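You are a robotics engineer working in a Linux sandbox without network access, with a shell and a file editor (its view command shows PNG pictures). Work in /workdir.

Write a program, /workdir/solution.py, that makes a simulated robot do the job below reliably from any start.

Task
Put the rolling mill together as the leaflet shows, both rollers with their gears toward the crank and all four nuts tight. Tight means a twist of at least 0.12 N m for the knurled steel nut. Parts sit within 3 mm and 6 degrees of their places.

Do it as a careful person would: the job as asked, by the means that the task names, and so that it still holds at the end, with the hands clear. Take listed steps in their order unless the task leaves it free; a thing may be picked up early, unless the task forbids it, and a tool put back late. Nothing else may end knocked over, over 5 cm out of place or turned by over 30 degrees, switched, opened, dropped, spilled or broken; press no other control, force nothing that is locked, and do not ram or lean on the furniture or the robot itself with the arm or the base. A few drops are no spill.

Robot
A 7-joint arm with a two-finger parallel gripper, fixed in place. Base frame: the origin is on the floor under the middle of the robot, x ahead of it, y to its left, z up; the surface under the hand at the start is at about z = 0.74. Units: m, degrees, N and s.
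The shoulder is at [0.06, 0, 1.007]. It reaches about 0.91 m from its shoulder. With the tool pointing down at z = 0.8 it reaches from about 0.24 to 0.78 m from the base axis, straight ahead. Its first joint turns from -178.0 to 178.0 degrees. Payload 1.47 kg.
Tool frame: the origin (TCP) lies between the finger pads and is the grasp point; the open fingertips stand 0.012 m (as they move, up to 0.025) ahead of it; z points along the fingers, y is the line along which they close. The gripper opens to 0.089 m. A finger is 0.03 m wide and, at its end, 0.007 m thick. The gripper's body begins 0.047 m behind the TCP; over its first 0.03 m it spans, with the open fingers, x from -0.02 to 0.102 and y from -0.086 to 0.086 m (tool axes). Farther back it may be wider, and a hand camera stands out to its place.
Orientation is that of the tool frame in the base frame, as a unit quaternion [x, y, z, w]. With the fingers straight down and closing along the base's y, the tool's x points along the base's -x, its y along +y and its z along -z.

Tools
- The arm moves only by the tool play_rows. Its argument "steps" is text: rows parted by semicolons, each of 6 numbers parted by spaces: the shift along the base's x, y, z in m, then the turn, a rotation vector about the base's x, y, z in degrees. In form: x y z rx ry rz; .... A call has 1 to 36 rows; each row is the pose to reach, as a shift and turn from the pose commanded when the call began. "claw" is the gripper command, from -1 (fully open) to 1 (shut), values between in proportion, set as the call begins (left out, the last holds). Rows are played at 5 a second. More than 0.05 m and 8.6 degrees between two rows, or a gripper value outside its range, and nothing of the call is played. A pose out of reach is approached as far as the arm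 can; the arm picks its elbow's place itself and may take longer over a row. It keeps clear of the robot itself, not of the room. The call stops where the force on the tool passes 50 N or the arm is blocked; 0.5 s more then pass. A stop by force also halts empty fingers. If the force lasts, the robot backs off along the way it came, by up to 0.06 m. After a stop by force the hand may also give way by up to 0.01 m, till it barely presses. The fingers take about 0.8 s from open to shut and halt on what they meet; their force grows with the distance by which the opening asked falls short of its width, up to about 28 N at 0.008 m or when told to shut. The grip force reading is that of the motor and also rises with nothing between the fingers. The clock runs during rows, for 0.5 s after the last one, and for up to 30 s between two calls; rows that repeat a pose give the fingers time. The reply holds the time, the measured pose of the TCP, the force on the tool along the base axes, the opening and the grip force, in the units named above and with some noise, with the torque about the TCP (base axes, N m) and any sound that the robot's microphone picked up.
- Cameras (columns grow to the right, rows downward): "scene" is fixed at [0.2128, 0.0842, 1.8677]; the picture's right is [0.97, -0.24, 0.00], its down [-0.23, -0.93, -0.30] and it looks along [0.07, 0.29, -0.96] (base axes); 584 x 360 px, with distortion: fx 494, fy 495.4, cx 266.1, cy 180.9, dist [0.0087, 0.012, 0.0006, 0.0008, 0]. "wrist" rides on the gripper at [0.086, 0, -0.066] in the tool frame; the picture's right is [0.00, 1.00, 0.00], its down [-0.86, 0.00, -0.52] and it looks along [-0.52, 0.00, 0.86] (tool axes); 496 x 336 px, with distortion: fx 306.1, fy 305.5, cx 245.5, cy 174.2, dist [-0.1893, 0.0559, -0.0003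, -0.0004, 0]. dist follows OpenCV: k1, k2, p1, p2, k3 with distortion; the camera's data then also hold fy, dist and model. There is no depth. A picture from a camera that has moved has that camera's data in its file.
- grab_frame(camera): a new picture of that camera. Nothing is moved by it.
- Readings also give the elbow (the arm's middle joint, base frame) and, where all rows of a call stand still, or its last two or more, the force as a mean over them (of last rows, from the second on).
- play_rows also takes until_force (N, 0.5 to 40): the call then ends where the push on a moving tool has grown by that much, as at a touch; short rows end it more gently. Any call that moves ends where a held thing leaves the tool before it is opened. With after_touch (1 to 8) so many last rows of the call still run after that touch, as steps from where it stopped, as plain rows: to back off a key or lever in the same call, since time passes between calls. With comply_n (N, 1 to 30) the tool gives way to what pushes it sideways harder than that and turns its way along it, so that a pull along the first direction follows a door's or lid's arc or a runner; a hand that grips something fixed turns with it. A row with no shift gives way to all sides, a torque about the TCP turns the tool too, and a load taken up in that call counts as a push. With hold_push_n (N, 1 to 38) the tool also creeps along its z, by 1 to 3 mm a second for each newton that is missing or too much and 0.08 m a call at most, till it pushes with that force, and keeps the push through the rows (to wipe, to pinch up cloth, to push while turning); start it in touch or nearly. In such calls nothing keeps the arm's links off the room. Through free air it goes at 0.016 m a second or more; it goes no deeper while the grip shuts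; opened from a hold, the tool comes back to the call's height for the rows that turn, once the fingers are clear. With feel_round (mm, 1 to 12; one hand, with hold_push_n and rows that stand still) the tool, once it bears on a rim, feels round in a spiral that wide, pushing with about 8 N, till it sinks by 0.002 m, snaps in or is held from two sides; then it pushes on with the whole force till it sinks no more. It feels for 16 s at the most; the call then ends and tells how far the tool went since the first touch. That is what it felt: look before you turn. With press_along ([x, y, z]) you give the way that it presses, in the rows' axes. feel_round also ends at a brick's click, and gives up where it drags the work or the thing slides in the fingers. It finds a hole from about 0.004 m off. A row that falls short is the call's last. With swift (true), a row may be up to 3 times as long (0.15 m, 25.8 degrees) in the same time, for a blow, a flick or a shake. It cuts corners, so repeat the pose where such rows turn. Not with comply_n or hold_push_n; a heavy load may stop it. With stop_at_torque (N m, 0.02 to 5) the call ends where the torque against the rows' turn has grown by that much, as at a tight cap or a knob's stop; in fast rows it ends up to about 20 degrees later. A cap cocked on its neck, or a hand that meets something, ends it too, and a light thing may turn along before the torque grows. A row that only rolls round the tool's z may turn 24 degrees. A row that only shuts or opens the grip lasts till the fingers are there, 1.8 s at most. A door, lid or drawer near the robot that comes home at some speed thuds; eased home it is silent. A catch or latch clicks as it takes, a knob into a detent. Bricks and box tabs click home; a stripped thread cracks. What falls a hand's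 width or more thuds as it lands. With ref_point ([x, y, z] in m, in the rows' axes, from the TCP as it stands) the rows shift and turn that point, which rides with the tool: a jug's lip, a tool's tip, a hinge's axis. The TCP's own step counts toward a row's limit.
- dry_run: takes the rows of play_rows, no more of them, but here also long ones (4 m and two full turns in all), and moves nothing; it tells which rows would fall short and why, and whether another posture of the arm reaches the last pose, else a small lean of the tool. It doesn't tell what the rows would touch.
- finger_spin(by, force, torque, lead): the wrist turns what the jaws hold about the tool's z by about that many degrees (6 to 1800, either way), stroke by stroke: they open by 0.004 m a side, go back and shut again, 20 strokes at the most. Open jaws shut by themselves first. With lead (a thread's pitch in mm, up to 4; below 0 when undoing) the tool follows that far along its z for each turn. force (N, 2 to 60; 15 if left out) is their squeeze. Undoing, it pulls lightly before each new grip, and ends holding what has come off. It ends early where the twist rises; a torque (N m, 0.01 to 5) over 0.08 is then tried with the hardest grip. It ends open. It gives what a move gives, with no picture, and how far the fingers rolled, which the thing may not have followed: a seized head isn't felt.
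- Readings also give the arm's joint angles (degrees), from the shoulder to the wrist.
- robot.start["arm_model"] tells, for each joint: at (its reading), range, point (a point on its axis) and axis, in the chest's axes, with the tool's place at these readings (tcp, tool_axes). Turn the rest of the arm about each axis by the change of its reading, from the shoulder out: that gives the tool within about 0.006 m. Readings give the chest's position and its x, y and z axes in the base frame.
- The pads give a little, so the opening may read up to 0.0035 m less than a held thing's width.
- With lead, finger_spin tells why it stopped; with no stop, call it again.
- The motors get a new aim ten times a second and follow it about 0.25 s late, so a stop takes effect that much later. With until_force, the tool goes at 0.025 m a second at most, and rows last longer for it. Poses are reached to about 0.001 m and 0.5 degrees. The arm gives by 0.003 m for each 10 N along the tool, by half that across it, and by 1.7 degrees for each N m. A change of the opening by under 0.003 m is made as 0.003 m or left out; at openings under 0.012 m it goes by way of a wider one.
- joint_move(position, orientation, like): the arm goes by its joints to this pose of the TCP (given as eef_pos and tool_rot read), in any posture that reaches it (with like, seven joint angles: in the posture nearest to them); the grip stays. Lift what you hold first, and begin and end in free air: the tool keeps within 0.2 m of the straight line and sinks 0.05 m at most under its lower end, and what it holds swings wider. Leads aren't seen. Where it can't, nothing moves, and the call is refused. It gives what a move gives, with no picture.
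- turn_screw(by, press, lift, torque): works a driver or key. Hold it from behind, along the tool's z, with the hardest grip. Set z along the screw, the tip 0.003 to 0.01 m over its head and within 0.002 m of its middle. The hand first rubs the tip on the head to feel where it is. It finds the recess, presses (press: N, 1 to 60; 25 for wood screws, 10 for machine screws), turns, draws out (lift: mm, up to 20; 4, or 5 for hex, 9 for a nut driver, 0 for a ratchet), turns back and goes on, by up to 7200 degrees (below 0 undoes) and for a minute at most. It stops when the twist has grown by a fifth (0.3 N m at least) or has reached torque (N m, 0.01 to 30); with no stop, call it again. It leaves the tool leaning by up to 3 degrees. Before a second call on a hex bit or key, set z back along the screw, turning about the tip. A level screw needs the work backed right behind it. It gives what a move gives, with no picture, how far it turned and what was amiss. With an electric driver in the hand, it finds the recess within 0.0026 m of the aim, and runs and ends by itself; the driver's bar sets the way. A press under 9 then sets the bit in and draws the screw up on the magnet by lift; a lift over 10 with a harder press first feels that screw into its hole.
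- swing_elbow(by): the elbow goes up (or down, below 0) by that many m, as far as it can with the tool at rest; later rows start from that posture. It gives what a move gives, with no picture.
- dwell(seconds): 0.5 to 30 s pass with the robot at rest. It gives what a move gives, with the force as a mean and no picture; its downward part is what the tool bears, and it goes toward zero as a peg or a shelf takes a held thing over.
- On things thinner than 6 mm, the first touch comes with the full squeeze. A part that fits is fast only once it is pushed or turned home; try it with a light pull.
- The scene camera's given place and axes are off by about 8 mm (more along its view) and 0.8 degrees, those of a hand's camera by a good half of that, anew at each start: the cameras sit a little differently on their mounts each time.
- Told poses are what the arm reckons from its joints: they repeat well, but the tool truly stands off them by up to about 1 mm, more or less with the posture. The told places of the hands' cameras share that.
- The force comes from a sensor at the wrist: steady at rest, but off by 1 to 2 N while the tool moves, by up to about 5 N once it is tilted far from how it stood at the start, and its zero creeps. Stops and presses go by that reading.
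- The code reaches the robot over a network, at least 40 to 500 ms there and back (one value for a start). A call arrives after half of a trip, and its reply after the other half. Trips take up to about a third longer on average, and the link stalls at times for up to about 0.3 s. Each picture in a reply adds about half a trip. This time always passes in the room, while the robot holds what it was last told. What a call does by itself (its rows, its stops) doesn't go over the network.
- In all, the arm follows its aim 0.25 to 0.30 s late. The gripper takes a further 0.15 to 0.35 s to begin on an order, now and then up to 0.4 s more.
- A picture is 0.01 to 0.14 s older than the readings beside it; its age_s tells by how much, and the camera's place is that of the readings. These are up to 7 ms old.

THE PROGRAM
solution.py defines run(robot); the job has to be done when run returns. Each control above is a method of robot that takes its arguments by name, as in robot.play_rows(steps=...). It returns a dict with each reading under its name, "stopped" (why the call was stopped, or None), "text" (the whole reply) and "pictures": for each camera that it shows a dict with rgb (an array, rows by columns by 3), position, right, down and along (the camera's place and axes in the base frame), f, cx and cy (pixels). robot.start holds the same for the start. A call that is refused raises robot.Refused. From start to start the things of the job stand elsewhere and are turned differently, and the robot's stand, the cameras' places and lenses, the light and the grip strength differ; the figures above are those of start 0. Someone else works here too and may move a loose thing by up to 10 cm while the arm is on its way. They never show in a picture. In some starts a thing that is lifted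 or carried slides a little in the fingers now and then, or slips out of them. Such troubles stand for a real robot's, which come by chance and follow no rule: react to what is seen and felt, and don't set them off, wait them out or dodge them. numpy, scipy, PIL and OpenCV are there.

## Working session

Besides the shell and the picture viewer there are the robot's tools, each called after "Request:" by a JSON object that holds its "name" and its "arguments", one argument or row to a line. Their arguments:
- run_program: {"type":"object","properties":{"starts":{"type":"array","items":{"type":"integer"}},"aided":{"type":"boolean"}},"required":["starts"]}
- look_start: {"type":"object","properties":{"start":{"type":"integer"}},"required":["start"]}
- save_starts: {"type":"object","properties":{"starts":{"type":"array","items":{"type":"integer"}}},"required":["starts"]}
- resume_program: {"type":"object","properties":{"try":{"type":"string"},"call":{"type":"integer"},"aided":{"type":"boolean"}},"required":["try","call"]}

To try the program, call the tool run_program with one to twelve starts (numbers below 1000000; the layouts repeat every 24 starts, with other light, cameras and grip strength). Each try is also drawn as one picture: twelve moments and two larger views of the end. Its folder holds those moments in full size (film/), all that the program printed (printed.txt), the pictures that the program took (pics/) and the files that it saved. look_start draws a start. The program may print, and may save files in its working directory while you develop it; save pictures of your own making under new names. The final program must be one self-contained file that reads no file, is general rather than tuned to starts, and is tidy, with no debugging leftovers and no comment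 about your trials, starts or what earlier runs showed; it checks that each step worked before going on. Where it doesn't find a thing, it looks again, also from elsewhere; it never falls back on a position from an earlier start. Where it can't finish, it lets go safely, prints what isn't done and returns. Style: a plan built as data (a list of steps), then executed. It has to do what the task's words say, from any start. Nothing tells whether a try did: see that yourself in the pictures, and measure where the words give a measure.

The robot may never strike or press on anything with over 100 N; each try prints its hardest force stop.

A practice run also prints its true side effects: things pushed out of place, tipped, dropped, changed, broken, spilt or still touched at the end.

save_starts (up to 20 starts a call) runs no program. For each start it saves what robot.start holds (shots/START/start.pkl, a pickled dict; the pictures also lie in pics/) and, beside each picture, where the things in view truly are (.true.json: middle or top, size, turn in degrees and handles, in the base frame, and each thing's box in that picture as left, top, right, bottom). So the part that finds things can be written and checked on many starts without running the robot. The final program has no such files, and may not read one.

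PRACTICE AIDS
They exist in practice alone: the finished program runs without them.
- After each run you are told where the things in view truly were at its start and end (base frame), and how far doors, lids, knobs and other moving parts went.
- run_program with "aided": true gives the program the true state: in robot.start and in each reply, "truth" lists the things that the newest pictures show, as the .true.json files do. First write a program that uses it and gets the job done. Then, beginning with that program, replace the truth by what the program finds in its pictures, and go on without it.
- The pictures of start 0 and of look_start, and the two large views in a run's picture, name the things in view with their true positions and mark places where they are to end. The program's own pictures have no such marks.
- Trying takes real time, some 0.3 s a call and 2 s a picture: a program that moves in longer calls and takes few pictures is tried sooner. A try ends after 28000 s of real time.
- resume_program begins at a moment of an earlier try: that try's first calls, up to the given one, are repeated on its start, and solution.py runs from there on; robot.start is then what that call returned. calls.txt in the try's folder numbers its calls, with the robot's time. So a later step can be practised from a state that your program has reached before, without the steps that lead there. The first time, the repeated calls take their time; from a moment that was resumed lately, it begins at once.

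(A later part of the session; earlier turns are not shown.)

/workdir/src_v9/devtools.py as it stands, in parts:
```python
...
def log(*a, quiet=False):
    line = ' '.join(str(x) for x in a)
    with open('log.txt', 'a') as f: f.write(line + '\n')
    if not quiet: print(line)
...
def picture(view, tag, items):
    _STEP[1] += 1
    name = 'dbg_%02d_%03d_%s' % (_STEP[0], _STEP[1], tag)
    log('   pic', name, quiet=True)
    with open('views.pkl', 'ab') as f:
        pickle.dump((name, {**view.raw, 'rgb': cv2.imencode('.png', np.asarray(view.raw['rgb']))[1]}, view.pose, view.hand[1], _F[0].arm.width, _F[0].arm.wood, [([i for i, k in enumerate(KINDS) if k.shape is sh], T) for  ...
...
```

```bash
cd /workdir && sed -n 850,1300p solution.py
```

```text
        self.limits = np.array(model['range']) + (7, -7)
        self.limits[3], self.limits[5, 0] = (40, 160), 12
        self.points = carry(chest, 1000 * np.array(model['point']))
        self.axes = np.array(model['axis']) @ chest[:3, :3].T
        self.axes /= norm(self.axes, axis=1, keepdims=True)
        self.tool = chest @ pose_from(model['tcp'], model['tool_axes'])
        self.shoulder = self.points[1]

    def forward(self, angles):
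        """The tool's pose, and a point and the axis of each joint."""
        pose, points, axes = np.eye(4), [], []
        for point, axis, angle in zip(self.points, self.axes, angles - self.told):
            points.append(carry(pose, point))
            axes.append(pose[:3, :3] @ axis)
            step = turn(axis, angle)
            step[:3, 3] = point - step[:3, :3] @ point
            pose = pose @ step
        return pose @ self.tool, np.array(points), np.array(axes)

    def solve(self, target):
        """Joint angles that reach the pose with room to spare, or None."""
        wrist = carry(target, -250 * Z) - self.shoulder
        if norm(wrist) > 730:
            return None
        angles = np.array([heading(wrist), 20, 0, 90, 0, 70, 0])
        angles[6] = heading(self.forward(angles)[0][:3, :3].T @ target[:3, 0])
        for _ in range(25):
            pose, points, axes = self.forward(angles)
            error = np.r_[target[:3, 3] - pose[:3, 3], 5 * rotation_vector(target @ inv(pose))]
            if norm(error) < 0.2:
                angles = (angles + 180) % 360 - 180
                return angles if ((angles > self.limits[:, 0]) & (angles < self.limits[:, 1])).all() else None
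            slopes = np.r_[np.radians(np.cross(axes, pose[:3, 3] - points)).T, 5 * axes.T] * (np.arange(7) != 2)
            change = slopes.T @ np.linalg.solve(slopes @ slopes.T + 0.02 * np.eye(6), error)
            angles = angles + change * min(1, 25 / abs(change).max())
        return None


class Arm:
    """Moves the tool and the jaws, and takes the wrist camera's pictures.

    `pose` is where the tool is; `aim`, from which rows count, is where it was told to be.
    """

    def __init__(self, robot):
        self.robot = robot
        self.linkage = Linkage(robot.start)
        self.read(robot.start)
        self.mount = inv(self.pose) @ camera_pose(robot.start['pictures']['wrist'])
        self.mounts, self.correction, self.wood = [], np.eye(4), None

    def read(self, reply):
        self.reply = reply
        axes = Rotation.from_quat(reply['tool_rot']).as_matrix()
        self.pose = self.aim = pose_of(1000 * np.array(reply['eef_pos']), axes)
        self.angles = np.array(reply['joint angles'])
        self.width = 1000 * reply['width']
        self.force = np.array(reply.get('mean force', reply['wrist_force']))

    def play(self, poses, **options):
        """Plays one row for each pose. Tells whether all were played."""
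        start = self.aim
        rows = [np.r_[(pose - start)[:3, 3] / 1000, rotation_vector(pose @ inv(start))] for pose in poses]
        self.read(self.robot.play_rows(steps=';'.join(' '.join(f'{x:.5f}' for x in row) for row in rows), **options))
        if "on the row's line" in (self.reply['stopped'] or ''):
            line = between([start] + poses, 0.1)
            self.aim = min(line, key=lambda pose: norm((pose - self.pose)[:3, 3]))
        elif not self.reply['stopped'] and 'out of reach' not in self.reply['text']:
            self.aim = poses[-1]
            return True
        return False

    def follow(self, path, step, **options):
        """Goes through the poses, `step` mm to a row at most. Tells whether it got to the last."""
        poses = between([self.aim, *path], step)
        return all(self.play(poses[k:k + 35] + poses[k:k + 35][-1:], **options) for k in range(0, len(poses), 35))

    def go(self, *path, step=20):
        if not self.follow(path, step) and (self.reply['stopped'] or norm((self.pose - path[-1])[:3, 3]) > 3):
            raise Setback('the arm was stopped: ' + (self.reply['stopped'] or 'out of reach'))

    def touches(self, pose, force, step):
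        """Moves toward a pose till the push has grown by that force. Tells whether it did."""
        return not self.follow([pose], step, until_force=force)

    def swing(self, pose, angles):
        """Goes to a pose by the joints, in the posture nearest to those angles; by rows if that is refused."""
        try:
            self.read(self.robot.joint_move(position=(pose[:3, 3] / 1000).tolist(), like=angles.tolist(),
                                            orientation=Rotation.from_matrix(pose[:3, :3]).as_quat().tolist()))
        except self.robot.Refused:
            self.go(*(self.linkage.forward(way)[0] for way in waypoints([self.angles, angles], 8)[:-1]), pose)
        if self.reply['stopped']:
            raise Setback('the arm was stopped: ' + self.reply['stopped'])
        self.aim = pose

    def set_jaws(self, opening):
        self.play([self.aim], claw=1 - opening / 44.5)

    def look(self):
        """The wrist camera's view, once the arm has come to rest."""
        self.robot.dwell(seconds=0.8)
        picture = self.robot.grab_frame(camera='wrist')['pictures']['wrist']
        view = View(picture, self.correction, self.wood)
        self.mounts.append(inv(self.pose) @ view.told)
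        mounts = np.array(self.mounts)
        axes = Rotation.from_matrix(mounts[:, :3, :3]).mean().as_matrix()
        self.mount = pose_of(np.median(mounts[:, :3, 3], axis=0), axes)
        self.pose = view.told @ inv(self.mount)
        view.hand = jaws(round(self.width)), self.pose
        return view


# ---------------------------------------------------------------------- choosing a grasp

SAFE_HEIGHT = 168


@dataclass(eq=False)
class Grasp:
    """The tool's pose in a part's frame, and the jaws' width when shut and when open."""
    tool: np.ndarray
    width: float
    opening: float
    cost: float
    rough: bool

    @property
    def hand(self):
        return WRIST + jaws(self.opening)


@dataclass(eq=False)
class Stance:
    """Where the tool takes or leaves a part; it comes down from `hover` by way of `via`, and goes back so."""
    part: np.ndarray
    tool: np.ndarray
    via: np.ndarray
    hover: np.ndarray
    cost: float


class Space:
    """The surfaces of things, to keep clear of. With slack, they count as that much farther off."""

    def __init__(self, things, slack=0):
        self.slack = slack
        points = np.vstack([carry(pose, solid.cloud) for shape, pose in things for solid in shape])
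        self.tree = cKDTree(points, leafsize=32, balanced_tree=False, compact_nodes=False)

    def clearance(self, shape, pose, enough=5):
        """How much room a shape has, counted up to what is enough."""
        least, back = enough, inv(pose)
        middles = carry(pose, np.array([solid.frame[:3, 3] for solid in shape]))
        for solid, middle in zip(shape, middles):
            near = self.tree.query_ball_point(middle, solid.radius + least, return_sorted=False)
            if near:
                least = min(least, solid.distance(carry(back, self.tree.data[near])).min() + self.slack)
            if least < 0:
                break
        return least


@functools.cache
def surface_of(kind):
    return Space([(kind.shape, np.eye(4))])


def grasps_at(kind, grip, angle, aside, deep, askew=(0, 0, 0)):
    """The sound grasps, wide and narrow, from that side of a grip, that far off its middle and that deep."""
    tip, rough = fingertip(grip.width), grip.rough or any(askew)
    tool = grip.frame @ turn(Y, angle) @ turn(np.array(askew, float), 1) @ shift(aside, 0, deep - tip)
    held = carry(inv(tool), grip.points)[:, ::2] - (0, tip)
    held = held[(abs(held[:, 0]) < 14.5) & (held[:, 1] < -0.5) & (held[:, 1] > -32)]
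    if len(held) == 0 or norm(np.ptp(held, axis=0)) < 4.5 or held[:, 1].min() > -4:
        return []
    lever = norm(carry(inv(tool), kind.middle)[::2] - (0, tip) - held.mean(0))
    cost = 12 / norm(np.ptp(held, axis=0)) + 8 / -held[:, 1].min() + (lever / 18) ** 2 + abs(aside) / 25
    cost += 1.5 * (grip is not kind.grips[0]) + 1.5 * (grip.width > 60) + 4 * rough
    openings = min(grip.width + max(8, 0.3 * grip.width), 88), grip.width + 4.5
    return [Grasp(tool, grip.width, opening, cost + 2 * rank, rough) for rank, opening in enumerate(openings)
            if surface_of(kind).clearance(WRIST + jaws(opening), tool @ shift(0, 0, tip - fingertip(opening))) > 1]


@functools.cache
def grasps_of(kind):
    """An even spread of the ways to hold a kind of part."""
    asides, depths = (0, -5, 5, -11, 11, -17, 17, -25, 25), (-8, -3, 0, 2, 4, 6, 9, 12)
    ways = itertools.product(kind.grips, range(0, 360, 15), asides, depths)
    return [grasp for way in ways for grasp in grasps_at(kind, *way)]


def odd_grasps(kind, chance):
    """Rough grasps drawn by chance from between those of the even spread, for a part in a tight corner."""
    ways = chance.uniform((0, -25, -8, -8, 0, -8), (360, 25, 12, 8, 0, 8), (8000, 6))
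    return [grasp for way in ways for grasp in grasps_at(kind, chance.choice(kind.grips), *way[:3], way[3:])]


@functools.cache
def hand_corners(width, opening):
    points = hull_of(jaws(width) + jaws(opening) + WRIST, np.eye(4))
    return points[ConvexHull(points).vertices]


class Site:
    """A place where a part is taken from or put; it tells how the arm can hold the part there.

    Its role is 'source', 'stop' (on the table, on the way), 'seat' (on the mill) or 'stuck' (above its seat).
    Poses of the tool near the shunned ones cost more.
    """

    def __init__(self, role, kind, pose, space, level, linkage, shunned):
        self.role, self.kind, self.space = role, kind, space
        self.level, self.linkage, self.shunned = level, linkage, shunned
        self.poses = np.array([pose @ turn(Z, angle) for angle in range(0, 360, kind.symmetry)])
        self.guesses, self.stance = functools.cache(self.guesses), functools.cache(self.stance)

    def guesses(self, grasp):
        """A least cost for each of the part's like poses, from the tool's lean and heading alone."""
        tools = self.poses @ grasp.tool
        lean = np.degrees(np.arccos(np.clip(-tools[:, 2, 2], -1, 1)))
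        outward = (tools[:, :2, 3] - self.linkage.shoulder[:2]) / norm(tools[0, :2, 3] - self.linkage.shoulder[:2])
        lowest = (tools[:, 2, :3] @ hand_corners(grasp.width, grasp.opening).T).min(1) + tools[:, 2, 3]
        costs = (lean / 35) ** 2 + 8 * tools[:, 2, 1] ** 2 + 0.3 * (1 - (tools[:, :2, 0] * outward).sum(1))
        costs += 1.5 * (self.role == 'stop' and abs(self.poses[0, 2, 2] - self.kind.rests[0][2, 2]) > 0.1)
        allowed = (lean < 92) & (lowest > self.level + 1.4) & (not (grasp.rough and self.role == 'seat'))
        return np.where(allowed, costs, np.inf)

    def stance(self, grasp):
        """The best stance for a grasp, or None."""
        best, guesses = None, self.guesses(grasp)
        for k in np.argsort(guesses):
            if guesses[k] >= (best.cost - 0.1 if best else np.inf):
                break
            stance = self.try_stance(grasp, self.poses[k], guesses[k])
            if stance and (not best or stance.cost < best.cost):
                best = stance
        return best

    def try_stance(self, grasp, part, cost):
        """The stance for one of the part's like poses, if the hand has room there and a way out; or None."""
        for drop in range(0, 28, 3) if self.role == 'seat' and self.kind.slides else (0,):
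            tool = shift(0, 0, drop) @ part @ grasp.tool
            room = self.space.clearance(grasp.hand, tool)
            if room > (1.5 if self.role == 'seat' else 0.8):
                break
        else:
            return None
        angles = self.posture(tool)
        if angles is None:
            return None
        cost += drop / 12 + max(abs(angles[6]) - 140, 0) / 30 + max(30 - angles[5], 0) / 20
        cost += 2 * sum(norm((tool - other)[:3, 3]) < 25 and norm(rotation_vector(tool @ inv(other))) < 10
                        for other in self.shunned)
        lowest = min(hull_of(grasp.hand, tool)[:, 2].min(), hull_of(self.kind.shape, part)[:, 2].min() + drop)
        for rank, (via, hover) in enumerate(self.ways_out(tool, self.level + SAFE_HEIGHT - lowest)):
            if self.posture(via @ tool) is not None and self.posture(hover @ tool) is not None:
                least = self.room_along(grasp, part, tool, between([np.eye(4), via], 8) + between([via, hover], 15))
                if least > 0.8:
                    cost += 3 * max(1 - min(room, least) / 4, 0) + min(rank, 1)
                    return Stance(part, tool, via @ tool, hover @ tool, cost)
        return None

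    def ways_out(self, tool, rise):
        """Pairs of shifts for the tool, first to a point on the way and then to its hover; the plainest first."""
        ways, pulls = [min(60, rise) * Z], [0]
        if self.role == 'source':
            ways += [-length * tool[:3, 2] + 5 * Z for length in (55, 110)]
            ways += [length * np.cross(tool[:3, 1], Z) + 8 * Z for length in (-30, 30, -60, 60)]
            ways += [length * tool[:3, 1] + 28 * Z for length in (-40, 40)]
            pulls += [0.07 * (self.linkage.shoulder - tool[:3, 3])[:2]]
        return [(shift(way), shift(way[:2] + pull, rise)) for pull in pulls for way in ways]

    def posture(self, tool):
        """Joint angles for a pose, or None where there are none or the forearm would come too near to something."""
        angles = self.linkage.solve(tool)
        if angles is None:
            return None
        joints = self.linkage.forward(angles)[1]
        forearm = np.linspace(joints[3], joints[5], 8)
        room = min(*self.space.tree.query(forearm, distance_upper_bound=76)[0], forearm[-1, 2] - self.level)
        return angles if room > 75 else None

    def room_along(self, grasp, part, tool, steps):
        """The least room that the hand has on its way out; none if the part itself would catch."""
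        least = np.inf
        snug = min(self.space.clearance(self.kind.shape, shift(0, 0, 8) @ part) - 0.5, 1)
        for step in steps:
            least = min(least, self.space.clearance(grasp.hand, step @ tool))
            withdrawn = grasp.tool @ inv(tool) @ step @ tool
            if least < 0.8 or surface_of(self.kind).clearance(jaws(grasp.opening), withdrawn, 1) < 0.5:
                return 0
            if self.role == 'source' and self.space.clearance(self.kind.shape, step @ part, 2) < snug:
                return 0
        return least


def transfer(source, target, grasps, limit):
    """The cheapest of the grasps, under a limit, that suits both sites: (cost, grasp), or None."""
    bounds = [grasp.cost + source.guesses(grasp).min() + target.guesses(grasp).min() for grasp in grasps]
    best = None
    for k in np.argsort(bounds):
        if bounds[k] >= limit - 0.3:
            break
        if source.stance(grasps[k]) and target.stance(grasps[k]):
            cost = grasps[k].cost + source.stance(grasps[k]).cost + target.stance(grasps[k]).cost
            if cost < limit:
                best, limit = (cost, grasps[k]), cost
    return best


def cheapest(source, targets, grasps, limit):
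    """Of targets given with their onward costs, the best to go to: (whole cost, target, grasp), or None."""
    moves = [(onward + found[0], target, found[1]) for onward, target in targets
             if (found := transfer(source, target, grasps, limit))]
    return min(moves, key=lambda move: move[0], default=None)


# ------------------------------------------------------------------------ looking round

MILL_VIEWS = [(135, 260, 0), (90, 200, 0), (90, 260, 31), (30, 260, 0),
              (-30, 260, 0), (-90, 260, 31), (-90, 200, 0), (-135, 260, 0)]
BENCH_VIEWS = [(0, -130), (210, -130), (420, -130), (420, 110), (210, 110),
               (0, 110), (-210, 110), (-420, 110), (-420, -130), (-210, -130)]
TABLE_GUESS = 740


def spot_mill(view):
    """The mill's pose as a single view shows it, or None."""
    masked = view.blind | grown(view.silhouette(*view.hand), 12)
    best = LIKELY, None
    for play, area, middle in blobs(view, 'green', masked)[:3]:
        spot = shift(view.on_level(middle, TABLE_GUESS + BASE_TOP) - BASE_TOP * Z)
        if 0.55 < area / max(view.silhouette(MILL_BASE, spot).sum(), 1) < 2:
            found = match(view, {'green': MILL_BASE}, [spot @ turn(Z, yaw) for yaw in range(0, 360, 6)], play, masked)
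            best = max(best, found, key=lambda pair: pair[0])
    return best[1]


class Scout:
    """Carries the hand from place to place over the bench, and finds what lies there."""

    def __init__(self, robot):
        self.robot, self.arm = robot, Arm(robot)
        self.bench, self.load, self.mill_views = None, None, []

    def space(self, but=None, slack=0):
        return Space(self.bench.things(but) + [(TRAY, self.bench.mill)], slack)

    def room(self, space, tool):
        """How far the hand, with its load, would be from the things, and how high over the table."""
        pieces = [(jaws(89) + WRIST, tool)] + ([(self.load.kind.shape, tool @ self.load.pose)] if self.load else [])
        return np.array([min(space.clearance(*piece, 20) for piece in pieces),
                         min(hull_of(*piece)[:, 2].min() for piece in pieces) - self.bench.level])

    def travel(self, goal, opening=None):
        """Swings the tool to a pose by its joints, drawn up as far as the mill and the leaflet need."""
        linkage, space = self.arm.linkage, Space(self.bench.built())
        start, end = self.arm.angles, linkage.solve(goal)
        if end is None:
            raise Setback('a pose is out of reach')
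        at_ends = [self.room(space, tool) for tool in (linkage.forward(start)[0], goal)]
        needed = np.min([*at_ends, (20, SAFE_HEIGHT)], axis=0) - 3
        for raised in (0, 3, 6, 10, 15, 22, 30):
            lift = raised * np.array([0, -1, 0, 0, 0, 1, 0])
            corners = [start, start + lift, end + lift, end]
            if all((self.room(space, linkage.forward(angles)[0]) >= needed).all() for angles in waypoints(corners, 4)):
                if opening and abs(opening - self.arm.width) > 1:
                    self.arm.set_jaws(opening)
                for angles in waypoints(corners, np.array([40] * 6 + [360]))[:-1]:
                    self.arm.swing(linkage.forward(angles)[0], angles)
                self.arm.swing(goal, end)
                return
        raise Setback('there is no clear way for the hand')

    def look_at(self, point, ways):
        """A view of the point in the first feasible way (heading, distance, tilt of the tool), or None."""
        space = Space(self.bench.built())
        for yaw, distance, tilt in ways:
            axes = turn(Z, yaw) @ turn(Y, -tilt) @ turn(X, 180)
            camera = axes @ self.arm.mount
            tool = shift(point - distance * camera[:3, 2] - camera[:3, 3]) @ axes
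            if self.arm.linkage.solve(tool) is not None and (self.room(space, tool) > (15, SAFE_HEIGHT - 3)).all():
                self.travel(tool, 89)
                return self.arm.look()
        return None

    def look_down(self, point, distance, yaw=None):
        """A view of the point from as straight above as the arm can get."""
        outward = heading(point - self.arm.linkage.shoulder)
        yaws = [outward if yaw is None else yaw, *(outward + aside for aside in (0, 60, -60, 120, -120))]
        return self.look_at(point, [(yaw, distance, tilt) for tilt in (31, 40, 20, 50, 10, 60, 70) for yaw in yaws])

    def look_round(self, point):
        """Slanting views of the point from up to four sides."""
        outward = heading(point - self.arm.linkage.shoulder)
        stands = [(distance, tilt) for tilt in (0, 10) for distance in (220, 250, 290)]
        views = [self.look_at(point, [(outward + yaw, *stand) for stand in stands]) for yaw in (-135, -45, 45, 135)]
        return [view for view in views if view]

    def find_mill(self):
        """Finds the mill, first roughly and then from all round, which also tells how the wrist camera sits."""
        arm, home = self.arm, self.arm.angles
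        for swing in (0, -30, 30, -60, 60):
            if swing:
                angles = home + swing * np.eye(7)[0]
                arm.swing(arm.linkage.forward(angles)[0], angles)
            mill = spot_mill(View(self.robot.grab_frame(camera='scene')['pictures']['scene']))
            mill = spot_mill(arm.look()) if mill is None else mill
            if mill is not None:
                self.bench = Bench(mill)
                view = self.look_down(mill[:3, 3], 360)
                mill = view and spot_mill(view)
                if mill is not None:
                    break
        else:
            raise Setback('the mill is not to be seen')
        arm.wood = wood_colour(view.rgb)
        self.bench = Bench(fit(view, MILL, mill, 'xyc', (8, 5, 3), colour='green')[0])
        mill, ahead = self.bench.mill, heading(self.bench.mill[:3, 1])
        views = [self.look_at(carry(mill, np.array([10, 0, 200 - distance / 2])), [(ahead + yaw, distance, tilt)])
                 for yaw, distance, tilt in MILL_VIEWS]
        self.mill_views = views = [view for view in views if view]
        (mill,), _ = calibrate(views, [(MILL_BASE, mill)], (30, 20, 12, 8), 'green')
        (mill,), share = calibrate(views, [(MILL, mill)], (6, 4, 3, 2, 1.5))
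        self.bench, arm.correction = Bench(mill), inv(views[0].told) @ views[0].pose
        if share < 0.4:
            raise Setback('the pictures of the mill do not agree')

    def sweep(self, offset=(0, 0)):
        """Views of the whole bench from above."""
        points = [carry(self.bench.mill, np.r_[np.add(place, offset), 0]) for place in BENCH_VIEWS]
        views = [self.look_down(point, 330, heading(self.bench.mill[:3, 1])) for point in points]
        return [view for view in views if view]

    def survey(self):
        """Finds the leaflet and the parts, and makes the mill's pose finer with the help of their edges."""
        views = self.sweep()
        for final in (False, True):
            if not self.bench.find_leaflet(views):
                raise Setback('the leaflet is not to be seen')
            for view in views + self.mill_views:
                self.bench.update(view)
            if not final:
                crisp = [part.thing for part in self.bench.loose if part.kind in (*BARS, BRIDGE)]
                poses, _ = calibrate(views + self.mill_views, [(MILL, self.bench.mill)] + crisp, (3, 2, 1.5, 1.5))
                self.bench, self.arm.correction = Bench(poses[0]), inv(views[0].told) @ views[0].pose


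# ------------------------------------------------------------------------ fitting parts
```

```bash
cd /workdir && sed -n 1300,1730p solution.py
```

```text
FAIR_COST = 12.5
SEARCH = np.vstack([circle(0, 1), circle(0.4, 5), circle(0.8, 8), circle(1.3, 10), circle(1.9, 12)])
WIGGLES = [0] * 6 + [0.35, -0.35, 0] * 10


@dataclass(eq=False)
class Move:
    """One carry of a part, from where it lies to its seat or to a stop on the table."""
    part: Part
    source: Site
    target: Site
    grasp: Grasp


class Planner(Scout):
    """Chooses which part to move, where to and how to hold it."""

    def __init__(self, robot):
        super().__init__(robot)
        self.chance, self.shunned = np.random.default_rng(0), []

    def site(self, role, kind, pose, space):
        return Site(role, kind, pose, space, self.bench.level, self.arm.linkage, self.shunned)

    def candidates(self, kind):
        """The loose parts of a kind, each freshly seen; sweeps the bench again when they run out."""
        bench, tried = self.bench, []
        for offset in (None, (0, 0), (-100, 60)):
            for view in self.sweep(offset) if offset else []:
                bench.update(view)
            for _ in range(8):
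                parts = [part for part in bench.loose
                         if part.kind is kind and all(norm(part.middle - point) > 6 for point in tried)]
                if not parts:
                    break
                point = min(parts, key=lambda part: norm(part.middle - bench.mill[:3, 3]) - 300 * part.score).middle
                view = self.look_down(point, 290)
                if view:
                    bench.update(view)
                tried.append(point)
                for part in [part for part in bench.loose if part.kind is kind and norm(part.middle - point) < 6]:
                    if view and len(bench.rests(kind)) > 1:
                        bench.tell_rest(part, [view] + self.look_round(part.middle))
                    yield part

    def free_spot(self, space):
        """The place on the table that best combines room round it with easy reach."""
        grid = [(x, y, 0) for x in range(-330, 451, 15) for y in range(-185, 101, 15)]
        spots = carry(self.bench.mill, np.array(grid))
        room = space.tree.query(spots)[0]
        reach = norm((spots - self.arm.linkage.shoulder)[:, :2], axis=1)
        return spots[(np.minimum(room, 100) - abs(reach - 470) / 5).argmax()]

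    def stops(self, kind, space):
        """Sites for each way in which a part can rest on a free spot."""
        spot, sites = self.free_spot(space), []
        for rest in self.bench.rests(kind) + kind.tipped * (kind in self.bench.upset):
            part = self.bench.lay(kind, rest, spot)
            sites += [self.site('stop', kind, part.turned(yaw), space) for yaw in range(0, part.period, 45)]
        return sites

    def move_toward(self, part, place):
        """The move that brings a part to its place, or to a stop on the way there; or None."""
        space, grasps = self.space(but=part), grasps_of(part.kind)
        source = self.site('source', part.kind, part.pose, space)
        frontier = [(0, self.site('seat', part.kind, place, space))]
        stops, targets = self.stops(part.kind, space), []
        for _ in range(3):
            if found := cheapest(source, frontier, grasps, FAIR_COST):
                return Move(part, source, *found[1:])
            targets += frontier
            onward = {stop: cheapest(stop, frontier, grasps, FAIR_COST) for stop in stops}
            frontier = [(found[0], stop) for stop, found in onward.items() if found]
            stops = [stop for stop in stops if not onward[stop]]
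        found = cheapest(source, targets + frontier, grasps, 3 * FAIR_COST)
        return found and Move(part, source, *found[1:])

    def move_aside(self, part, odd=False, slack=0, role='source'):
        """The move that brings a part to a free spot, with an odd grasp if need be; or None."""
        space = self.space(part, slack)
        if norm(self.free_spot(space) - part.middle) < 40:
            return None
        grasps = grasps_of(part.kind) + (odd_grasps(part.kind, self.chance) if odd else [])
        source = self.site(role, part.kind, part.pose, space)
        found = cheapest(source, [(0, stop) for stop in self.stops(part.kind, space)], grasps, 4 * FAIR_COST)
        return found and Move(part, source, *found[1:])

    def moves(self, kind, place):
        """Moves that help to get a part of that kind to its place, or None for each that fails; the plainest first."""
        for part in self.candidates(kind):
            yield self.move_toward(part, place)
            for _ in range(3):
                yield self.move_aside(part, odd=True)
            for other in sorted(self.bench.loose, key=lambda other: norm(other.middle - part.middle)):
                if 0 < norm(other.middle - part.middle) < 130:
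                    yield self.move_aside(other)
            for slack in (1.5, 3):
                yield self.move_aside(part, odd=True, slack=slack)


class Fitter(Planner):
    """Takes parts from the table and fits them. Its load is a part with its pose in the tool's frame.

    It is `in_doubt` while a part may have been left on the mill without having been seen in its place.
    """

    def __init__(self, robot):
        super().__init__(robot)
        self.handled, self.grasp, self.held_width, self.gripped = None, None, 0, None
        self.centres, self.way_out, self.in_doubt = [], [], False

    def approach(self, part, stance, grasp):
        """Brings the open jaws round a part, with a last look at it on the way down."""
        arm, bench, kind = self.arm, self.bench, part.kind
        self.shunned.append(stance.tool)
        self.travel(stance.hover, grasp.opening)
        self.way_out = [stance.via, stance.hover]
        if arm.touches(stance.via, 10, 5):
            raise Setback(f'something is in the way to the {kind.name}')
        view, tool = arm.look(), stance.tool
        masked = covered(view, bench.things(but=part))
        if agreement(view, kind.patches, part.pose, masked)[1] > 0.6:
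            seen = bench.settle(view, part, masked, play=12)
            if seen.score < 0.3 or norm(seen.middle - part.middle) > 6:
                raise Setback(f'the {kind.name} is not where it was')
            tool = seen.pose @ inv(part.pose) @ tool
        self.way_out.insert(0, between([tool, stance.via], 14)[0])
        if arm.touches(self.way_out[0], 8, 5) or arm.touches(tool, 5, 2.5) and norm((arm.pose - tool)[:3, 3]) > 2:
            raise Setback(f'something is in the way of the {kind.name}')

    def take(self, move):
        """Grips the part for a move, measures how it sits in the jaws and lifts it."""
        arm, part, grasp, stance = self.arm, move.part, move.grasp, move.source.stance(move.grasp)
        kind = self.handled = part.kind
        self.approach(part, stance, grasp)
        arm.set_jaws(0)
        arm.play([arm.aim])
        if not -4.5 - 9 * grasp.rough < arm.width - grasp.width < 1.5 + 6 * grasp.rough:
            arm.set_jaws(grasp.opening)
            raise Setback(f'the jaws did not get the {kind.name}')
        view = arm.look()
        self.load, self.grasp, self.held_width = self.as_gripped(view, kind, grasp, stance), grasp, arm.width
        self.gripped = self.seen_in_hand(view)
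        self.bench.loose = [other for other in self.bench.loose if other is not part]
        arm.go(shift(0, 0, 4) @ arm.aim, self.way_out[0], step=4)
        self.rise()

    def as_gripped(self, view, kind, grasp, stance):
        """The part that the jaws have just shut on, with its pose in the tool's frame.

        A bar shows best where the middle of the jaws lies; that is kept for the parts that follow.
        """
        tool = self.arm.pose
        pose = tool @ shift(0, np.median(self.centres or 0), 0) @ inv(grasp.tool)
        pose[2, 3] = stance.part[2, 3]
        if not grasp.rough:
            across_bar, axes = kind in BARS and grasp.width < 30, turn(Z, heading(tool[:3, 1]))
            freedoms = 'xy' if across_bar else 'y'
            pose, _ = fit(view, kind.shape, pose, freedoms, (6, 4, 3, 2, 1.5), axes, kind.colour, [view.hand])
            if across_bar:
                self.centres.append((inv(tool) @ pose @ grasp.tool)[1, 3])
        return Part(kind, inv(tool) @ pose)

    def rise(self):
        """Takes the tool back up by the way that it came down."""
        path = [pose for pose in self.way_out if pose[2, 3] > self.arm.aim[2, 3] + 1]
        if path:
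            self.arm.go(*path)
        self.way_out = []

    def seen_in_hand(self, view):
        """The load as a view shows it, with its pose in the tool's frame."""
        kind, tool = self.load.kind, self.arm.pose
        sight = carry(tool, self.load.middle) - view.pose[:3, 3]
        axes = pose_of(axes=Rotation.align_vectors([tool[:3, 1], sight], [Y, Z], [np.inf, 1])[0].as_matrix())
        pose, _ = fit(view, kind.shape, tool @ self.load.pose, 'xb', (8, 6, 4, 3, 2, 1.5), axes, None, [view.hand])
        return Part(kind, inv(tool) @ pose)

    def holds(self):
        return self.arm.width > self.held_width - 5 - 8 * self.grasp.rough

    def check_hold(self, view=None):
        """Makes sure that the load is in the jaws and, given a view, that it has not slid far."""
        if not self.holds():
            raise Setback(f'the {self.load.kind.name} slipped out of the jaws')
        if view:
            seen = self.seen_in_hand(view)
            if norm(hull_of(*seen.thing) - hull_of(*self.gripped.thing), axis=1).max() > 9:
                raise Setback(f'the {self.load.kind.name} slid in the jaws')

    def lower(self, place, entry):
        """Lets the load down to a place, over a guide that it meets `entry` mm higher, feeling its way.

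        Where it catches, it is tried a little aside: the way that the guide pushes it, or else all round.
        """
        arm, name, near = self.arm, self.load.kind.name, min(7, entry / 2)
        centre, offset, wiggle, lowest = 0 * Z, 0 * Z, 0, np.inf

        def tool_at(height):
            axes = (turn(Z, wiggle) @ place)[:3, :3]
            return pose_of(place[:3, 3] + offset + height * Z, axes) @ inv(self.load.pose)

        if arm.touches(tool_at(entry + 2.5), 8, 5):
            raise Setback(f'something is in the way of the {name}')
        unloaded, height = arm.force, entry + 2.5
        for _ in range(3 * len(SEARCH)):
            if 8 < height < entry - 16:
                depth, force, step = 4, 8, 4
            else:
                depth, force, step = max(entry - 23, -2) if height > 8 else -2, 5, 1.5
            touched = arm.touches(tool_at(depth), force, step)
            self.check_hold()
            height, push = (arm.pose - tool_at(0))[2, 3], (arm.force - unloaded) * (1, 1, 0)
            if height < 1.5:
                return
            if touched or height > depth + 3:
                if height < lowest - 3:
                    tries, centre, lowest = zip(SEARCH if height > near else SEARCH[:6], WIGGLES), offset, height
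                aside, wiggle = next(tries, (None, 0))
                if aside is None:
                    break
                if norm(push) > 1.5:
                    centre, aside = np.clip(offset + push * min(0.45, 1.2 / norm(push)), -3, 3), aside / 4
                offset, height = centre + aside, height + 2
                arm.go(tool_at(height))
        if height > near:
            raise Setback(f'the {name} does not go down to its seat')

    def centre_roller(self):
        """Brings the held roller midway between the bearings, which it feels with the ends of its barrel."""
        arm, axis = self.arm, self.bench.mill[:3, 0]
        start, ends = shift(0, 0, 1.5 + (arm.pose - arm.aim)[2, 3].clip(0)) @ arm.aim, []
        for side in (1, -1):
            arm.go(start, step=2)
            arm.touches(shift(5.5 * side * axis) @ start, 4, 0.5)
            ends.append((arm.pose - start)[:3, 3] @ axis)
        middle = shift(np.mean(ends) * axis) @ start
        arm.go(middle, step=2)
        arm.touches(shift(0, 0, -3) @ middle, 5, 1)

    def let_go(self):
        """Opens the jaws and takes the hand up, slowly at first."""
        self.arm.set_jaws(self.grasp.opening)
        self.load = None
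        self.arm.go(shift(0, 0, 15) @ self.arm.aim, step=5)
        self.rise()

    def set_down(self, stance):
        """Lowers the load till it meets the table, and leaves it there."""
        kind = self.load.kind
        self.travel(stance.hover)
        self.way_out = [stance.hover]
        self.arm.touches(shift(0, 0, 20) @ stance.tool, 8, 5)
        self.arm.touches(shift(0, 0, -1) @ stance.tool, 4, 2.5)
        self.let_go()
        self.bench.loose.append(Part(kind, stance.part))

    def put_on(self, stance, entry):
        """Lowers the load onto the mill, aimed by a last look at both, and leaves it there."""
        arm, bench, kind = self.arm, self.bench, self.load.kind
        drop = (stance.tool @ inv(self.grasp.tool) - stance.part)[2, 3]
        self.shunned.append(stance.tool)
        self.travel(stance.hover)
        view = arm.look()
        self.check_hold(view)
        others = [view.hand, (kind.shape, arm.pose @ self.load.pose)] + [part.thing for part in bench.fitted]
        mill, share = fit(view, MILL, bench.mill, 'xy', (3, 2, 1.5), others=others)
        place = shift((mill - bench.mill)[:2, 3].clip(-1.5, 1.5) * ramp(share, 0.4, 0.7), drop) @ stance.part
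        seat = place @ inv(self.load.pose)
        self.way_out = [shift(0, 0, (stance.hover - seat)[2, 3]) @ seat]
        arm.go(shift(0, 0, min(entry - drop + 20, (stance.hover - seat)[2, 3])) @ seat)
        self.in_doubt = True
        self.lower(place, entry - drop)
        if kind is ROLLER:
            self.centre_roller()
        self.let_go()

    def fetch(self, part):
        """Takes a loose part of the same kind so that it can go to that part's place; gives the stance there."""
        for _ in range(7):
            move = next(filter(None, self.moves(part.kind, part.pose)), None)
            if move is None:
                break
            self.take(move)
            if move.target.role == 'seat':
                return move.target.stance(move.grasp)
            self.set_down(move.target.stance(move.grasp))
        raise Setback(f'there is no {part.kind.name} that the hand can bring to its place')

    def seated(self, part, entry):
        """Whether the part is to be seen at its place on the mill. One that is stuck above it is taken off again."""
        height = self.bench.height_of(part, entry, self.look_round(part.middle))
        if height:
            move = self.move_aside(Part(part.kind, shift(0, 0, height) @ part.pose), role='stuck')
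            if move is None:
                raise Setback(f'the {part.kind.name} is stuck above its place')
            self.take(move)
            self.set_down(move.target.stance(move.grasp))
        self.in_doubt = False
        return height == 0

    def fit_part(self, kind, place, entry):
        """Brings a part to its place on the mill; it meets its guide with its origin at the height `entry`."""
        part, entry, self.handled = Part(kind, self.bench.mill @ place), entry - place[2, 3], kind
        if not (self.in_doubt and self.seated(part, entry)):
            self.put_on(self.fetch(part), entry)
            if not self.seated(part, entry):
                raise Setback(f'the {kind.name} did not end in its place')
        self.bench.fitted.append(part)

    def feel_nut(self, tool):
        """The tool's pose right over a nut, found by how the closing jaws are pushed; None if there is no nut."""
        arm = self.arm
        for roll in (90, 0):
            for _ in range(3):
                arm.go(tool @ turn(Z, roll))
                unloaded, axis = arm.force, arm.aim[:3, 1]
                arm.set_jaws(12)
                arm.play([arm.aim] * 3)
                push, width = (arm.force - unloaded) @ axis, arm.width
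                arm.set_jaws(32)
                if width < 17:
                    return None
                tool = shift(0.2 * push * axis) @ tool
                if abs(push) < 2:
                    break
        return tool

    def screw_on(self, place):
        """Sets a nut on its post, unless it is there already, and spins it down till the twist rises."""
        arm, bench = self.arm, self.bench
        if norm((inv(bench.mill) @ bench.fitted[-1].pose - place)[:2, 3]) > 1:
            self.fit_part(NUT, place, POST_TOP)
        nut = bench.fitted[-1]
        outward = heading(nut.middle - arm.linkage.shoulder)
        tool = shift(carry(nut.pose, (NUT_LENGTH - 12 + fingertip(21)) * Z)) @ turn(Z, outward) @ turn(X, 180)
        self.way_out = [shift(0, 0, 40) @ tool]
        self.travel(self.way_out[0], 32)
        arm.go(shift(0, 0, 16) @ tool)
        tool = None if arm.touches(tool, 5, 2) else self.feel_nut(tool)
        if tool is None:
            bench.fitted.pop()
            self.in_doubt = True
            raise Setback('the jaws do not get the nut on its post')
        arm.go(tool)
        for _ in range(10):
            arm.read(self.robot.finger_spin(by=1800, force=15, torque=NUT_TWIST, lead=NUT_PITCH))
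            if arm.reply['stopped']:
                break
        tight = 'rose to the torque' in arm.reply['text']
        nut.pose[2, 3] = bench.level + BRIDGE_TOP + 3 * (not tight)
        arm.set_jaws(32)
        arm.go(shift(0, 0, 15) @ arm.aim, step=5)
        self.rise()
        if not tight or bench.height_of(nut, 8, self.look_round(nut.middle)) != 0:
            raise Setback('the nut is not tight on the bridge')

    def recover(self):
        """Gets the hand back up, sets down what it still holds, and looks for what it lost."""
        arm, bench = self.arm, self.bench
        arm.play([arm.aim] * 3)
        if bench is None:
            return
        bench.upset.add(self.handled)
        self.way_out = self.way_out or [shift(0, 0, SAFE_HEIGHT - self.room(self.space(), arm.pose)[1]) @ arm.aim]
        self.rise()
        if self.load and not self.holds():
            self.load = None
            for view in self.sweep():
                bench.update(view)
        elif self.load:
            stances = list(filter(None, (stop.stance(self.grasp) for stop in self.stops(self.load.kind, self.space()))))
            if not stances:
                raise Setback(f'there is no room to set the {self.load.kind.name} down')
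            self.set_down(min(stances, key=lambda stance: stance.cost))

    def give_up(self):
        """Leaves what the hand holds on a free spot or, failing that, on whatever is under it."""
        with contextlib.suppress(Setback, self.robot.Refused):
            self.recover()
        if self.load:
            self.way_out = [shift(0, 0, 30) @ self.arm.aim]
            with contextlib.suppress(Setback, self.robot.Refused):
                self.arm.touches(shift(0, 0, -SAFE_HEIGHT - 100) @ self.arm.aim, 5, 4)
                self.let_go()


# ----------------------------------------------------------------------------- the plan

SIDES = (-45, 45)
ATTEMPTS = 8

# Each step is its name, what does it, and the details: for a part, its kind, its place in the
# mill's frame and the height at which it meets its guide.
PLAN = [
    ('find the mill', Fitter.find_mill),
    ('find the parts', Fitter.survey),
    *[('fit a tall bearing', Fitter.fit_part, TALL_BEARING, shift(x, 0, BASE_TOP), POST_TOP) for x in SIDES],
    ('lay in the lower roller', Fitter.fit_part, ROLLER, shift(0, 0, 50) @ LYING, 68),
    *[('fit a spring', Fitter.fit_part, SPRING, shift(x, y, 50), POST_TOP) for x, y in POSTS],
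    *[('fit a low bearing', Fitter.fit_part, LOW_BEARING, shift(x, 0, 70), POST_TOP) for x in SIDES],
    ('lay in the upper roller', Fitter.fit_part, ROLLER, shift(0, 0, 86) @ LYING, 104),
    *[('fit a bearing cap', Fitter.fit_part, CAP, shift(x, 0, 86), POST_TOP) for x in SIDES],
    ('fit the bridge', Fitter.fit_part, BRIDGE, shift(0, 0, 104), POST_TOP),
    *[('screw on a nut', Fitter.screw_on, shift(x, y, 125)) for x, y in POSTS],
    *[('fit a small gear', Fitter.fit_part, SMALL_GEAR, shift(x, 0, BRIDGE_TOP), 142) for x in SIDES],
    ('fit the large gear', Fitter.fit_part, LARGE_GEAR, shift(0, 0, BRIDGE_TOP), 128),
]


def run(robot):
    fitter = Fitter(robot)
    for number, (name, action, *details) in enumerate(PLAN):
        for attempt in range(ATTEMPTS):
            try:
                if attempt:
                    fitter.recover()
                action(fitter, *details)
                break
            except (Setback, robot.Refused) as setback:
                print(f'Trying to {name}: {setback}.')
        else:
            fitter.give_up()
            print('Not done:', '; '.join(step[0] for step in PLAN[number:]) + '.')
            return
    print('The rolling mill is together.')
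```

```bash
cd /workdir && cat t43.py && cat dev.py | head -60 && sed -n 1,60p t21.py && sed -n 1,50p t18.py && cat build.py && ls runs | tail -30
```

```text
"""single-view detection on logged sweeps, against the run's own survey"""
import sys,glob
SRC=sys.argv[1]
from t18 import *
if SRC!='src':
    import t18,t17,dv,dev
    code="".join(open(f).read() for f in sorted(glob.glob(f"/workdir/{SRC}/s[0-9]_*.py")))
    for m in (sys.modules['__main__'],): exec(compile(code,'old.py','exec'),m.__dict__)
    for m in (t18,t17,dv,dev):
        for k in ('View','Bench','Part','KINDS','SHEET','SHEET_FOOT'): setattr(m,k,globals()[k])
import collections
tot=collections.Counter();miss=collections.Counter();sc=collections.defaultdict(list)
for run in sys.argv[2:]:
    S=states(run);ref=bench_of(S[2]['state'])
    for n,v in views_of(run,S[1]['calls']+1,S[2]['calls']):
        b=bench_of(S[2]['state']);b.loose=[];b.update(v);m=covered(v,b.built())
        for p in ref.loose:
            if v.sees(hull_of(*p.thing)) and v.slant(p.middle)<30 and agreement(v,p.kind.patches,p.pose,m)[1]>.9:
                tot[p.kind.name]+=1;q=[q for q in b.loose if q.kind is p.kind and norm(q.middle-p.middle)<5]
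                if q: sc[p.kind.name].append(q[0].score)
                else: miss[p.kind.name]+=1;print('miss',run[5:],n,p.kind.name,carry(inv(b.mill),p.middle)[:2].round(),'ref %.2f'%p.score,flush=True)
        for q in b.loose:
            if not any(q.kind is p.kind and norm(q.middle-p.middle)<8 for p in ref.loose):
                print('extra',run[5:],n,q.kind.name,carry(inv(b.mill),q.middle)[:2].round(),'%.2f'%q.score,[p.kind.name for p in ref.loose if norm(q.middle-p.middle)<30],flush=True)
for k in tot: print(k,tot[k],'missed',miss[k],'score p5 %.2f med %.2f'%tuple(np.percentile(sc[k],[5,50])))
import glob,json,pickle,os,time,sys
import cv2
src="".join(open(f).read() for f in sorted(glob.glob("/workdir/src/s[0-9]_*.py")))+"\ndef log(*a,**k): pass\ndef picture(*a): pass\ndef dev_chaos(f): pass\n"
exec(compile(src,'all.py','exec'))
np.set_printoptions(precision=2,suppress=True,linewidth=170)
def load(path):
    p=json.load(open(path.replace('.png','.json')));p['rgb']=cv2.imread(path)[:,:,::-1].copy();return p
def truth(s):
    out={}
    for f in glob.glob(f'/workdir/shots/{s}/pics/*.true.json'):
        t=json.load(open(f));t=t['things'] if isinstance(t,dict) else t
        for x in t: out[(x['name'],tuple(x.get('centre',x.get('top',[0]))))]=x
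    return list(out.values())
def overlay(view,items,sc=2,roi=None,others=()):
    im=cv2.resize(np.clip(255*(view.rgb[:,:,::-1]/255.)**.8,0,255).astype(np.uint8),None,fx=sc,fy=sc,interpolation=cv2.INTER_CUBIC)
    for so,T in items:
        keep=[s.crisp for s in so]
        for s in so:s.crisp=1
        uv=outline(view,so,T,others)[1]
        for s,k in zip(so,keep):s.crisp=k
        for p in (uv+.5)*sc-.5: cv2.circle(im,(int(round(p[0])),int(round(p[1]))),1 if sc>2.5 else 0,(255,0,255),-1)
    if roi is not None:
        x,y,w,h=[int(v*sc) for v in roi]; im=cv2.getRectSubPix(im,(w,h),(x,y))
    return im
def grid(ims,cols,out):
    H=max(i.shape[0] for i in ims);W=max(i.shape[1] for i in ims)
    ims=[cv2.copyMakeBorder(i,0,H-i.shape[0],0,W-i.shape[1],0) for i in ims]
    while len(ims)%cols: ims.append(ims[0]*0)
    cv2.imwrite(out,np.vstack([np.hstack(ims[i:i+cols]) for i in range(0,len(ims),cols)]))
def label(im,t,y=12):
    cv2.putText(im,str(t),(2,y),0,0.42,(0,255,255),1);return im
def show(T): return np.r_[T[:3,3],rotation_vector(T)]
MOUNT=pose_of((86,0,-66),Rotation.from_matrix(np.array([[0,1,0],[-.856,0,-.517],[-.517,0,.856]]).T).as_matrix())
def survey_views(s):
    M,cal=pickle.load(open('/workdir/cal.pkl','rb'))[s]
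    fs=sorted(glob.glob(f'/workdir/runs/008_start{s}/pics/*_wrist.png'))[1:]
    wood=wood_colour(View(load(fs[2])).rgb)
    V=[View(load(f),cal,wood) for f in fs]
    for v in V:
        v.tool=v.told@inv(MOUNT); v.hand=(jaws(89),v.tool)
    return M,V
def faces(obs,shape,reach=2,colour=None,pose_free=''):
    """obs: list of (view,pose,others). Offsets of each solid's faces (outward +), robust LS."""
    for i,so in enumerate(shape):
        A=[];b=[];W=[]
        for v,T,others in obs:
            keep=[s.crisp for s in shape]
            for s in shape:s.crisp=0
            so.crisp=1
            pts,px,n,w=outline(v,shape,T,others)
            for s,k in zip(shape,keep):s.crisp=k
            if len(pts)<3: continue
            off,cl=seek_edges(v,px,n,reach,colour,v.silhouette(shape,T) if colour else None)
            L=carry(so.back,pts);D=[]
            if isinstance(so,Box):
                for a in range(3):
                    for sg in(-1,1): D.append((abs(L[:,a]-sg*so.half[a])<1e-6)[:,None]*np.eye(3)[a]*sg)
            else:
                D=[L*(1,1,0)/so.half[0],(abs(L[:,2]+so.half[2])<1e-6)[:,None]*-Z,(abs(L[:,2]-so.half[2])<1e-6)[:,None]*Z,0*L+X,0*L+Y]
            A.append(np.array([((v.pixels(pts+.01*d@so.frame[:3,:3].T,T)-px)*n).sum(1)/.01 for d in D]).T);b.append(off);W.append(cl)
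from t18 import *
class R: pass
def fitter_of(run,step):
    S=states(run)[step];f=Fitter.__new__(Fitter);f.chance=np.random.default_rng(0);f.bench=bench_of(S['state']);f.arm=R();f.arm.linkage=Linkage(S['start']);f.load=None;f.shunned=[];return f
if __name__=='__main__':
    f=fitter_of('runs/014_start1',21);b=f.bench
    for p in b.loose: print(p.kind.name,show(inv(b.mill)@p.pose),carry(inv(b.mill),p.middle),p.score, (inv(b.mill)@p.pose)[:3,2])
    print(carry(inv(b.mill),f.arm.linkage.shoulder),show(inv(b.mill)@b.fixtures[1][1]))
    p=[p for p in b.loose if p.kind is NUT][0]
    t=time.time();m=f.next_move(p,b.mill@shift(45,-30,125));print(m and (m[1].role,m[2].width),time.time()-t)
    src=Site('source',NUT,p.pose,f.space(but=p),b.level,f.arm.linkage)
    ok=[(g,src.stance(g)) for g in grasps_of(NUT) if np.isfinite(src.guesses(g).min())]
    print(len(ok),[(g.width,round(g.cost+s.cost,1)) for g,s in ok if s][:20])
    ims=[]
    for n,v in views_of('runs/014_start1',545,900):
        if v.sees(hull_of(*p.thing)) and len(ims)<3: ims.append(label(overlay(v,b.things(),1.3),n))
    grid(ims,3,'v/a.png')
"""roller fits in all pictures vs known tray places"""
from t17 import *
def states(run):
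    out={};f=open(run+'/states.pkl','rb')
    while True:
        try: s=pickle.load(f);out[s['step']]=s
        except EOFError: return out
def views_of(run,lo=0,hi=9999):
    S=states(run);st=S[2]['state']
    for f in sorted(glob.glob(run+'/pics/*_wrist.png')):
        n=int(os.path.basename(f).split('_')[0])
        if lo<=n<=hi:
            v=View(load(f),st['correction'],st['wood']);v.hand=(jaws(89),v.told@inv(st['mount']));yield n,v
def roller_cases():
    for run in ['runs/012_start0']+sorted(glob.glob('runs/014*')):
        S=states(run);b=bench_of(S[2]['state'])
        for n,v in views_of(run,0,S[4]['calls']+14):
            for w in(-7,67):
                T=b.mill@shift(300,w,25)@LYING;p=Part(ROLLER,T)
                m=covered(v,b.fixtures)
                if v.sees(hull_of(*p.thing)) and v.slant(p.middle)<40 and agreement(v,ROLLER.patches,T,m)[1]>.95 and agreement(v,ROLLER.patches,T,m)[0]>.3: yield run,n,v,b,p,m
if __name__=='__main__':
    rng=np.random.default_rng(0);ims=[]
    for run,n,v,b,p,m in roller_cases():
        b.loose=[]
        q=b.settle(v,Part(ROLLER,shift(*rng.normal(0,1.5,2),0)@p.turned(rng.normal(0,2))),m)
        d=show(inv(b.mill)@q.pose@inv(LYING)@shift(0,0,0))-show(inv(b.mill)@p.pose@inv(LYING))
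        print(run[-7:],n,'slant %.0f scale %.2f'%(v.slant(p.middle),v.scale(p.middle)),d[[0,1,5]],'%.2f'%q.score)
        c=v.pixels(p.middle);ims.append(label(overlay(v,[q.thing],2,roi=(c[0],c[1],150,150)),f'{run[-1]} {n}'))
    grid(ims[:24],6,'v/a.png')
"""build.py [final] [resume=runs/NNN_startS:step] [stop=N]"""
import sys,glob,pickle,base64,re
args=dict((a.split('=')+[''])[:2] for a in sys.argv[1:])
src=''.join(open(f).read() for f in sorted(glob.glob('/workdir/src/s[0-9]_*.py')))
if 'final' in args:
    src=''.join(l for l in src.splitlines(True) if '#DEV' not in l)
else:
    res='None'
    if 'resume' in args:
        d,step=args['resume'].split(':');f=open(d+'/states.pkl','rb')
        while True:
            st=pickle.load(f)
            if st['step']==int(step): break
        res="pickle.loads(base64.b64decode(%r))"%base64.b64encode(pickle.dumps(st))
        print('resume at call',st['calls'])
    src+='\n'+open('/workdir/src/devtools.py').read()+f"RESUME={res}\nSTOP_AT={args.get('stop')}\nCHAOS={args.get('chaos')}\nCHAOS_SEED={args.get('seed',0)}\n"
if 'exp' in args: src+='\n'+open(args['exp']).read()
open('/workdir/solution.py','w').write(src)
compile(src,'solution.py','exec');print(len(src.splitlines()),'lines')
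021_start56
021_start59
022_start100
022_start101
022_start102
022_start103
022_start104
022_start105
022_start106
022_start107
022_start96
022_start97
022_start98
022_start99
023_start53
024_start6
025_start72
025_start73
025_start74
025_start75
025_start76
025_start77
025_start78
025_start79
025_start80
025_start81
025_start82
025_start83
026_start75
027_start75
```

```bash
cd /workdir && python build.py final && python lint.py; grep -c "log(\|picture(" solution.py; md5sum solution.py
```

```text
1726 lines
unused in edges {'eye'}
unused in hides {'eye'}
unused in edges {'eye'}
undefined set()
1
fdf97554982e7aee8c418dd13cda5fdb  solution.py
```

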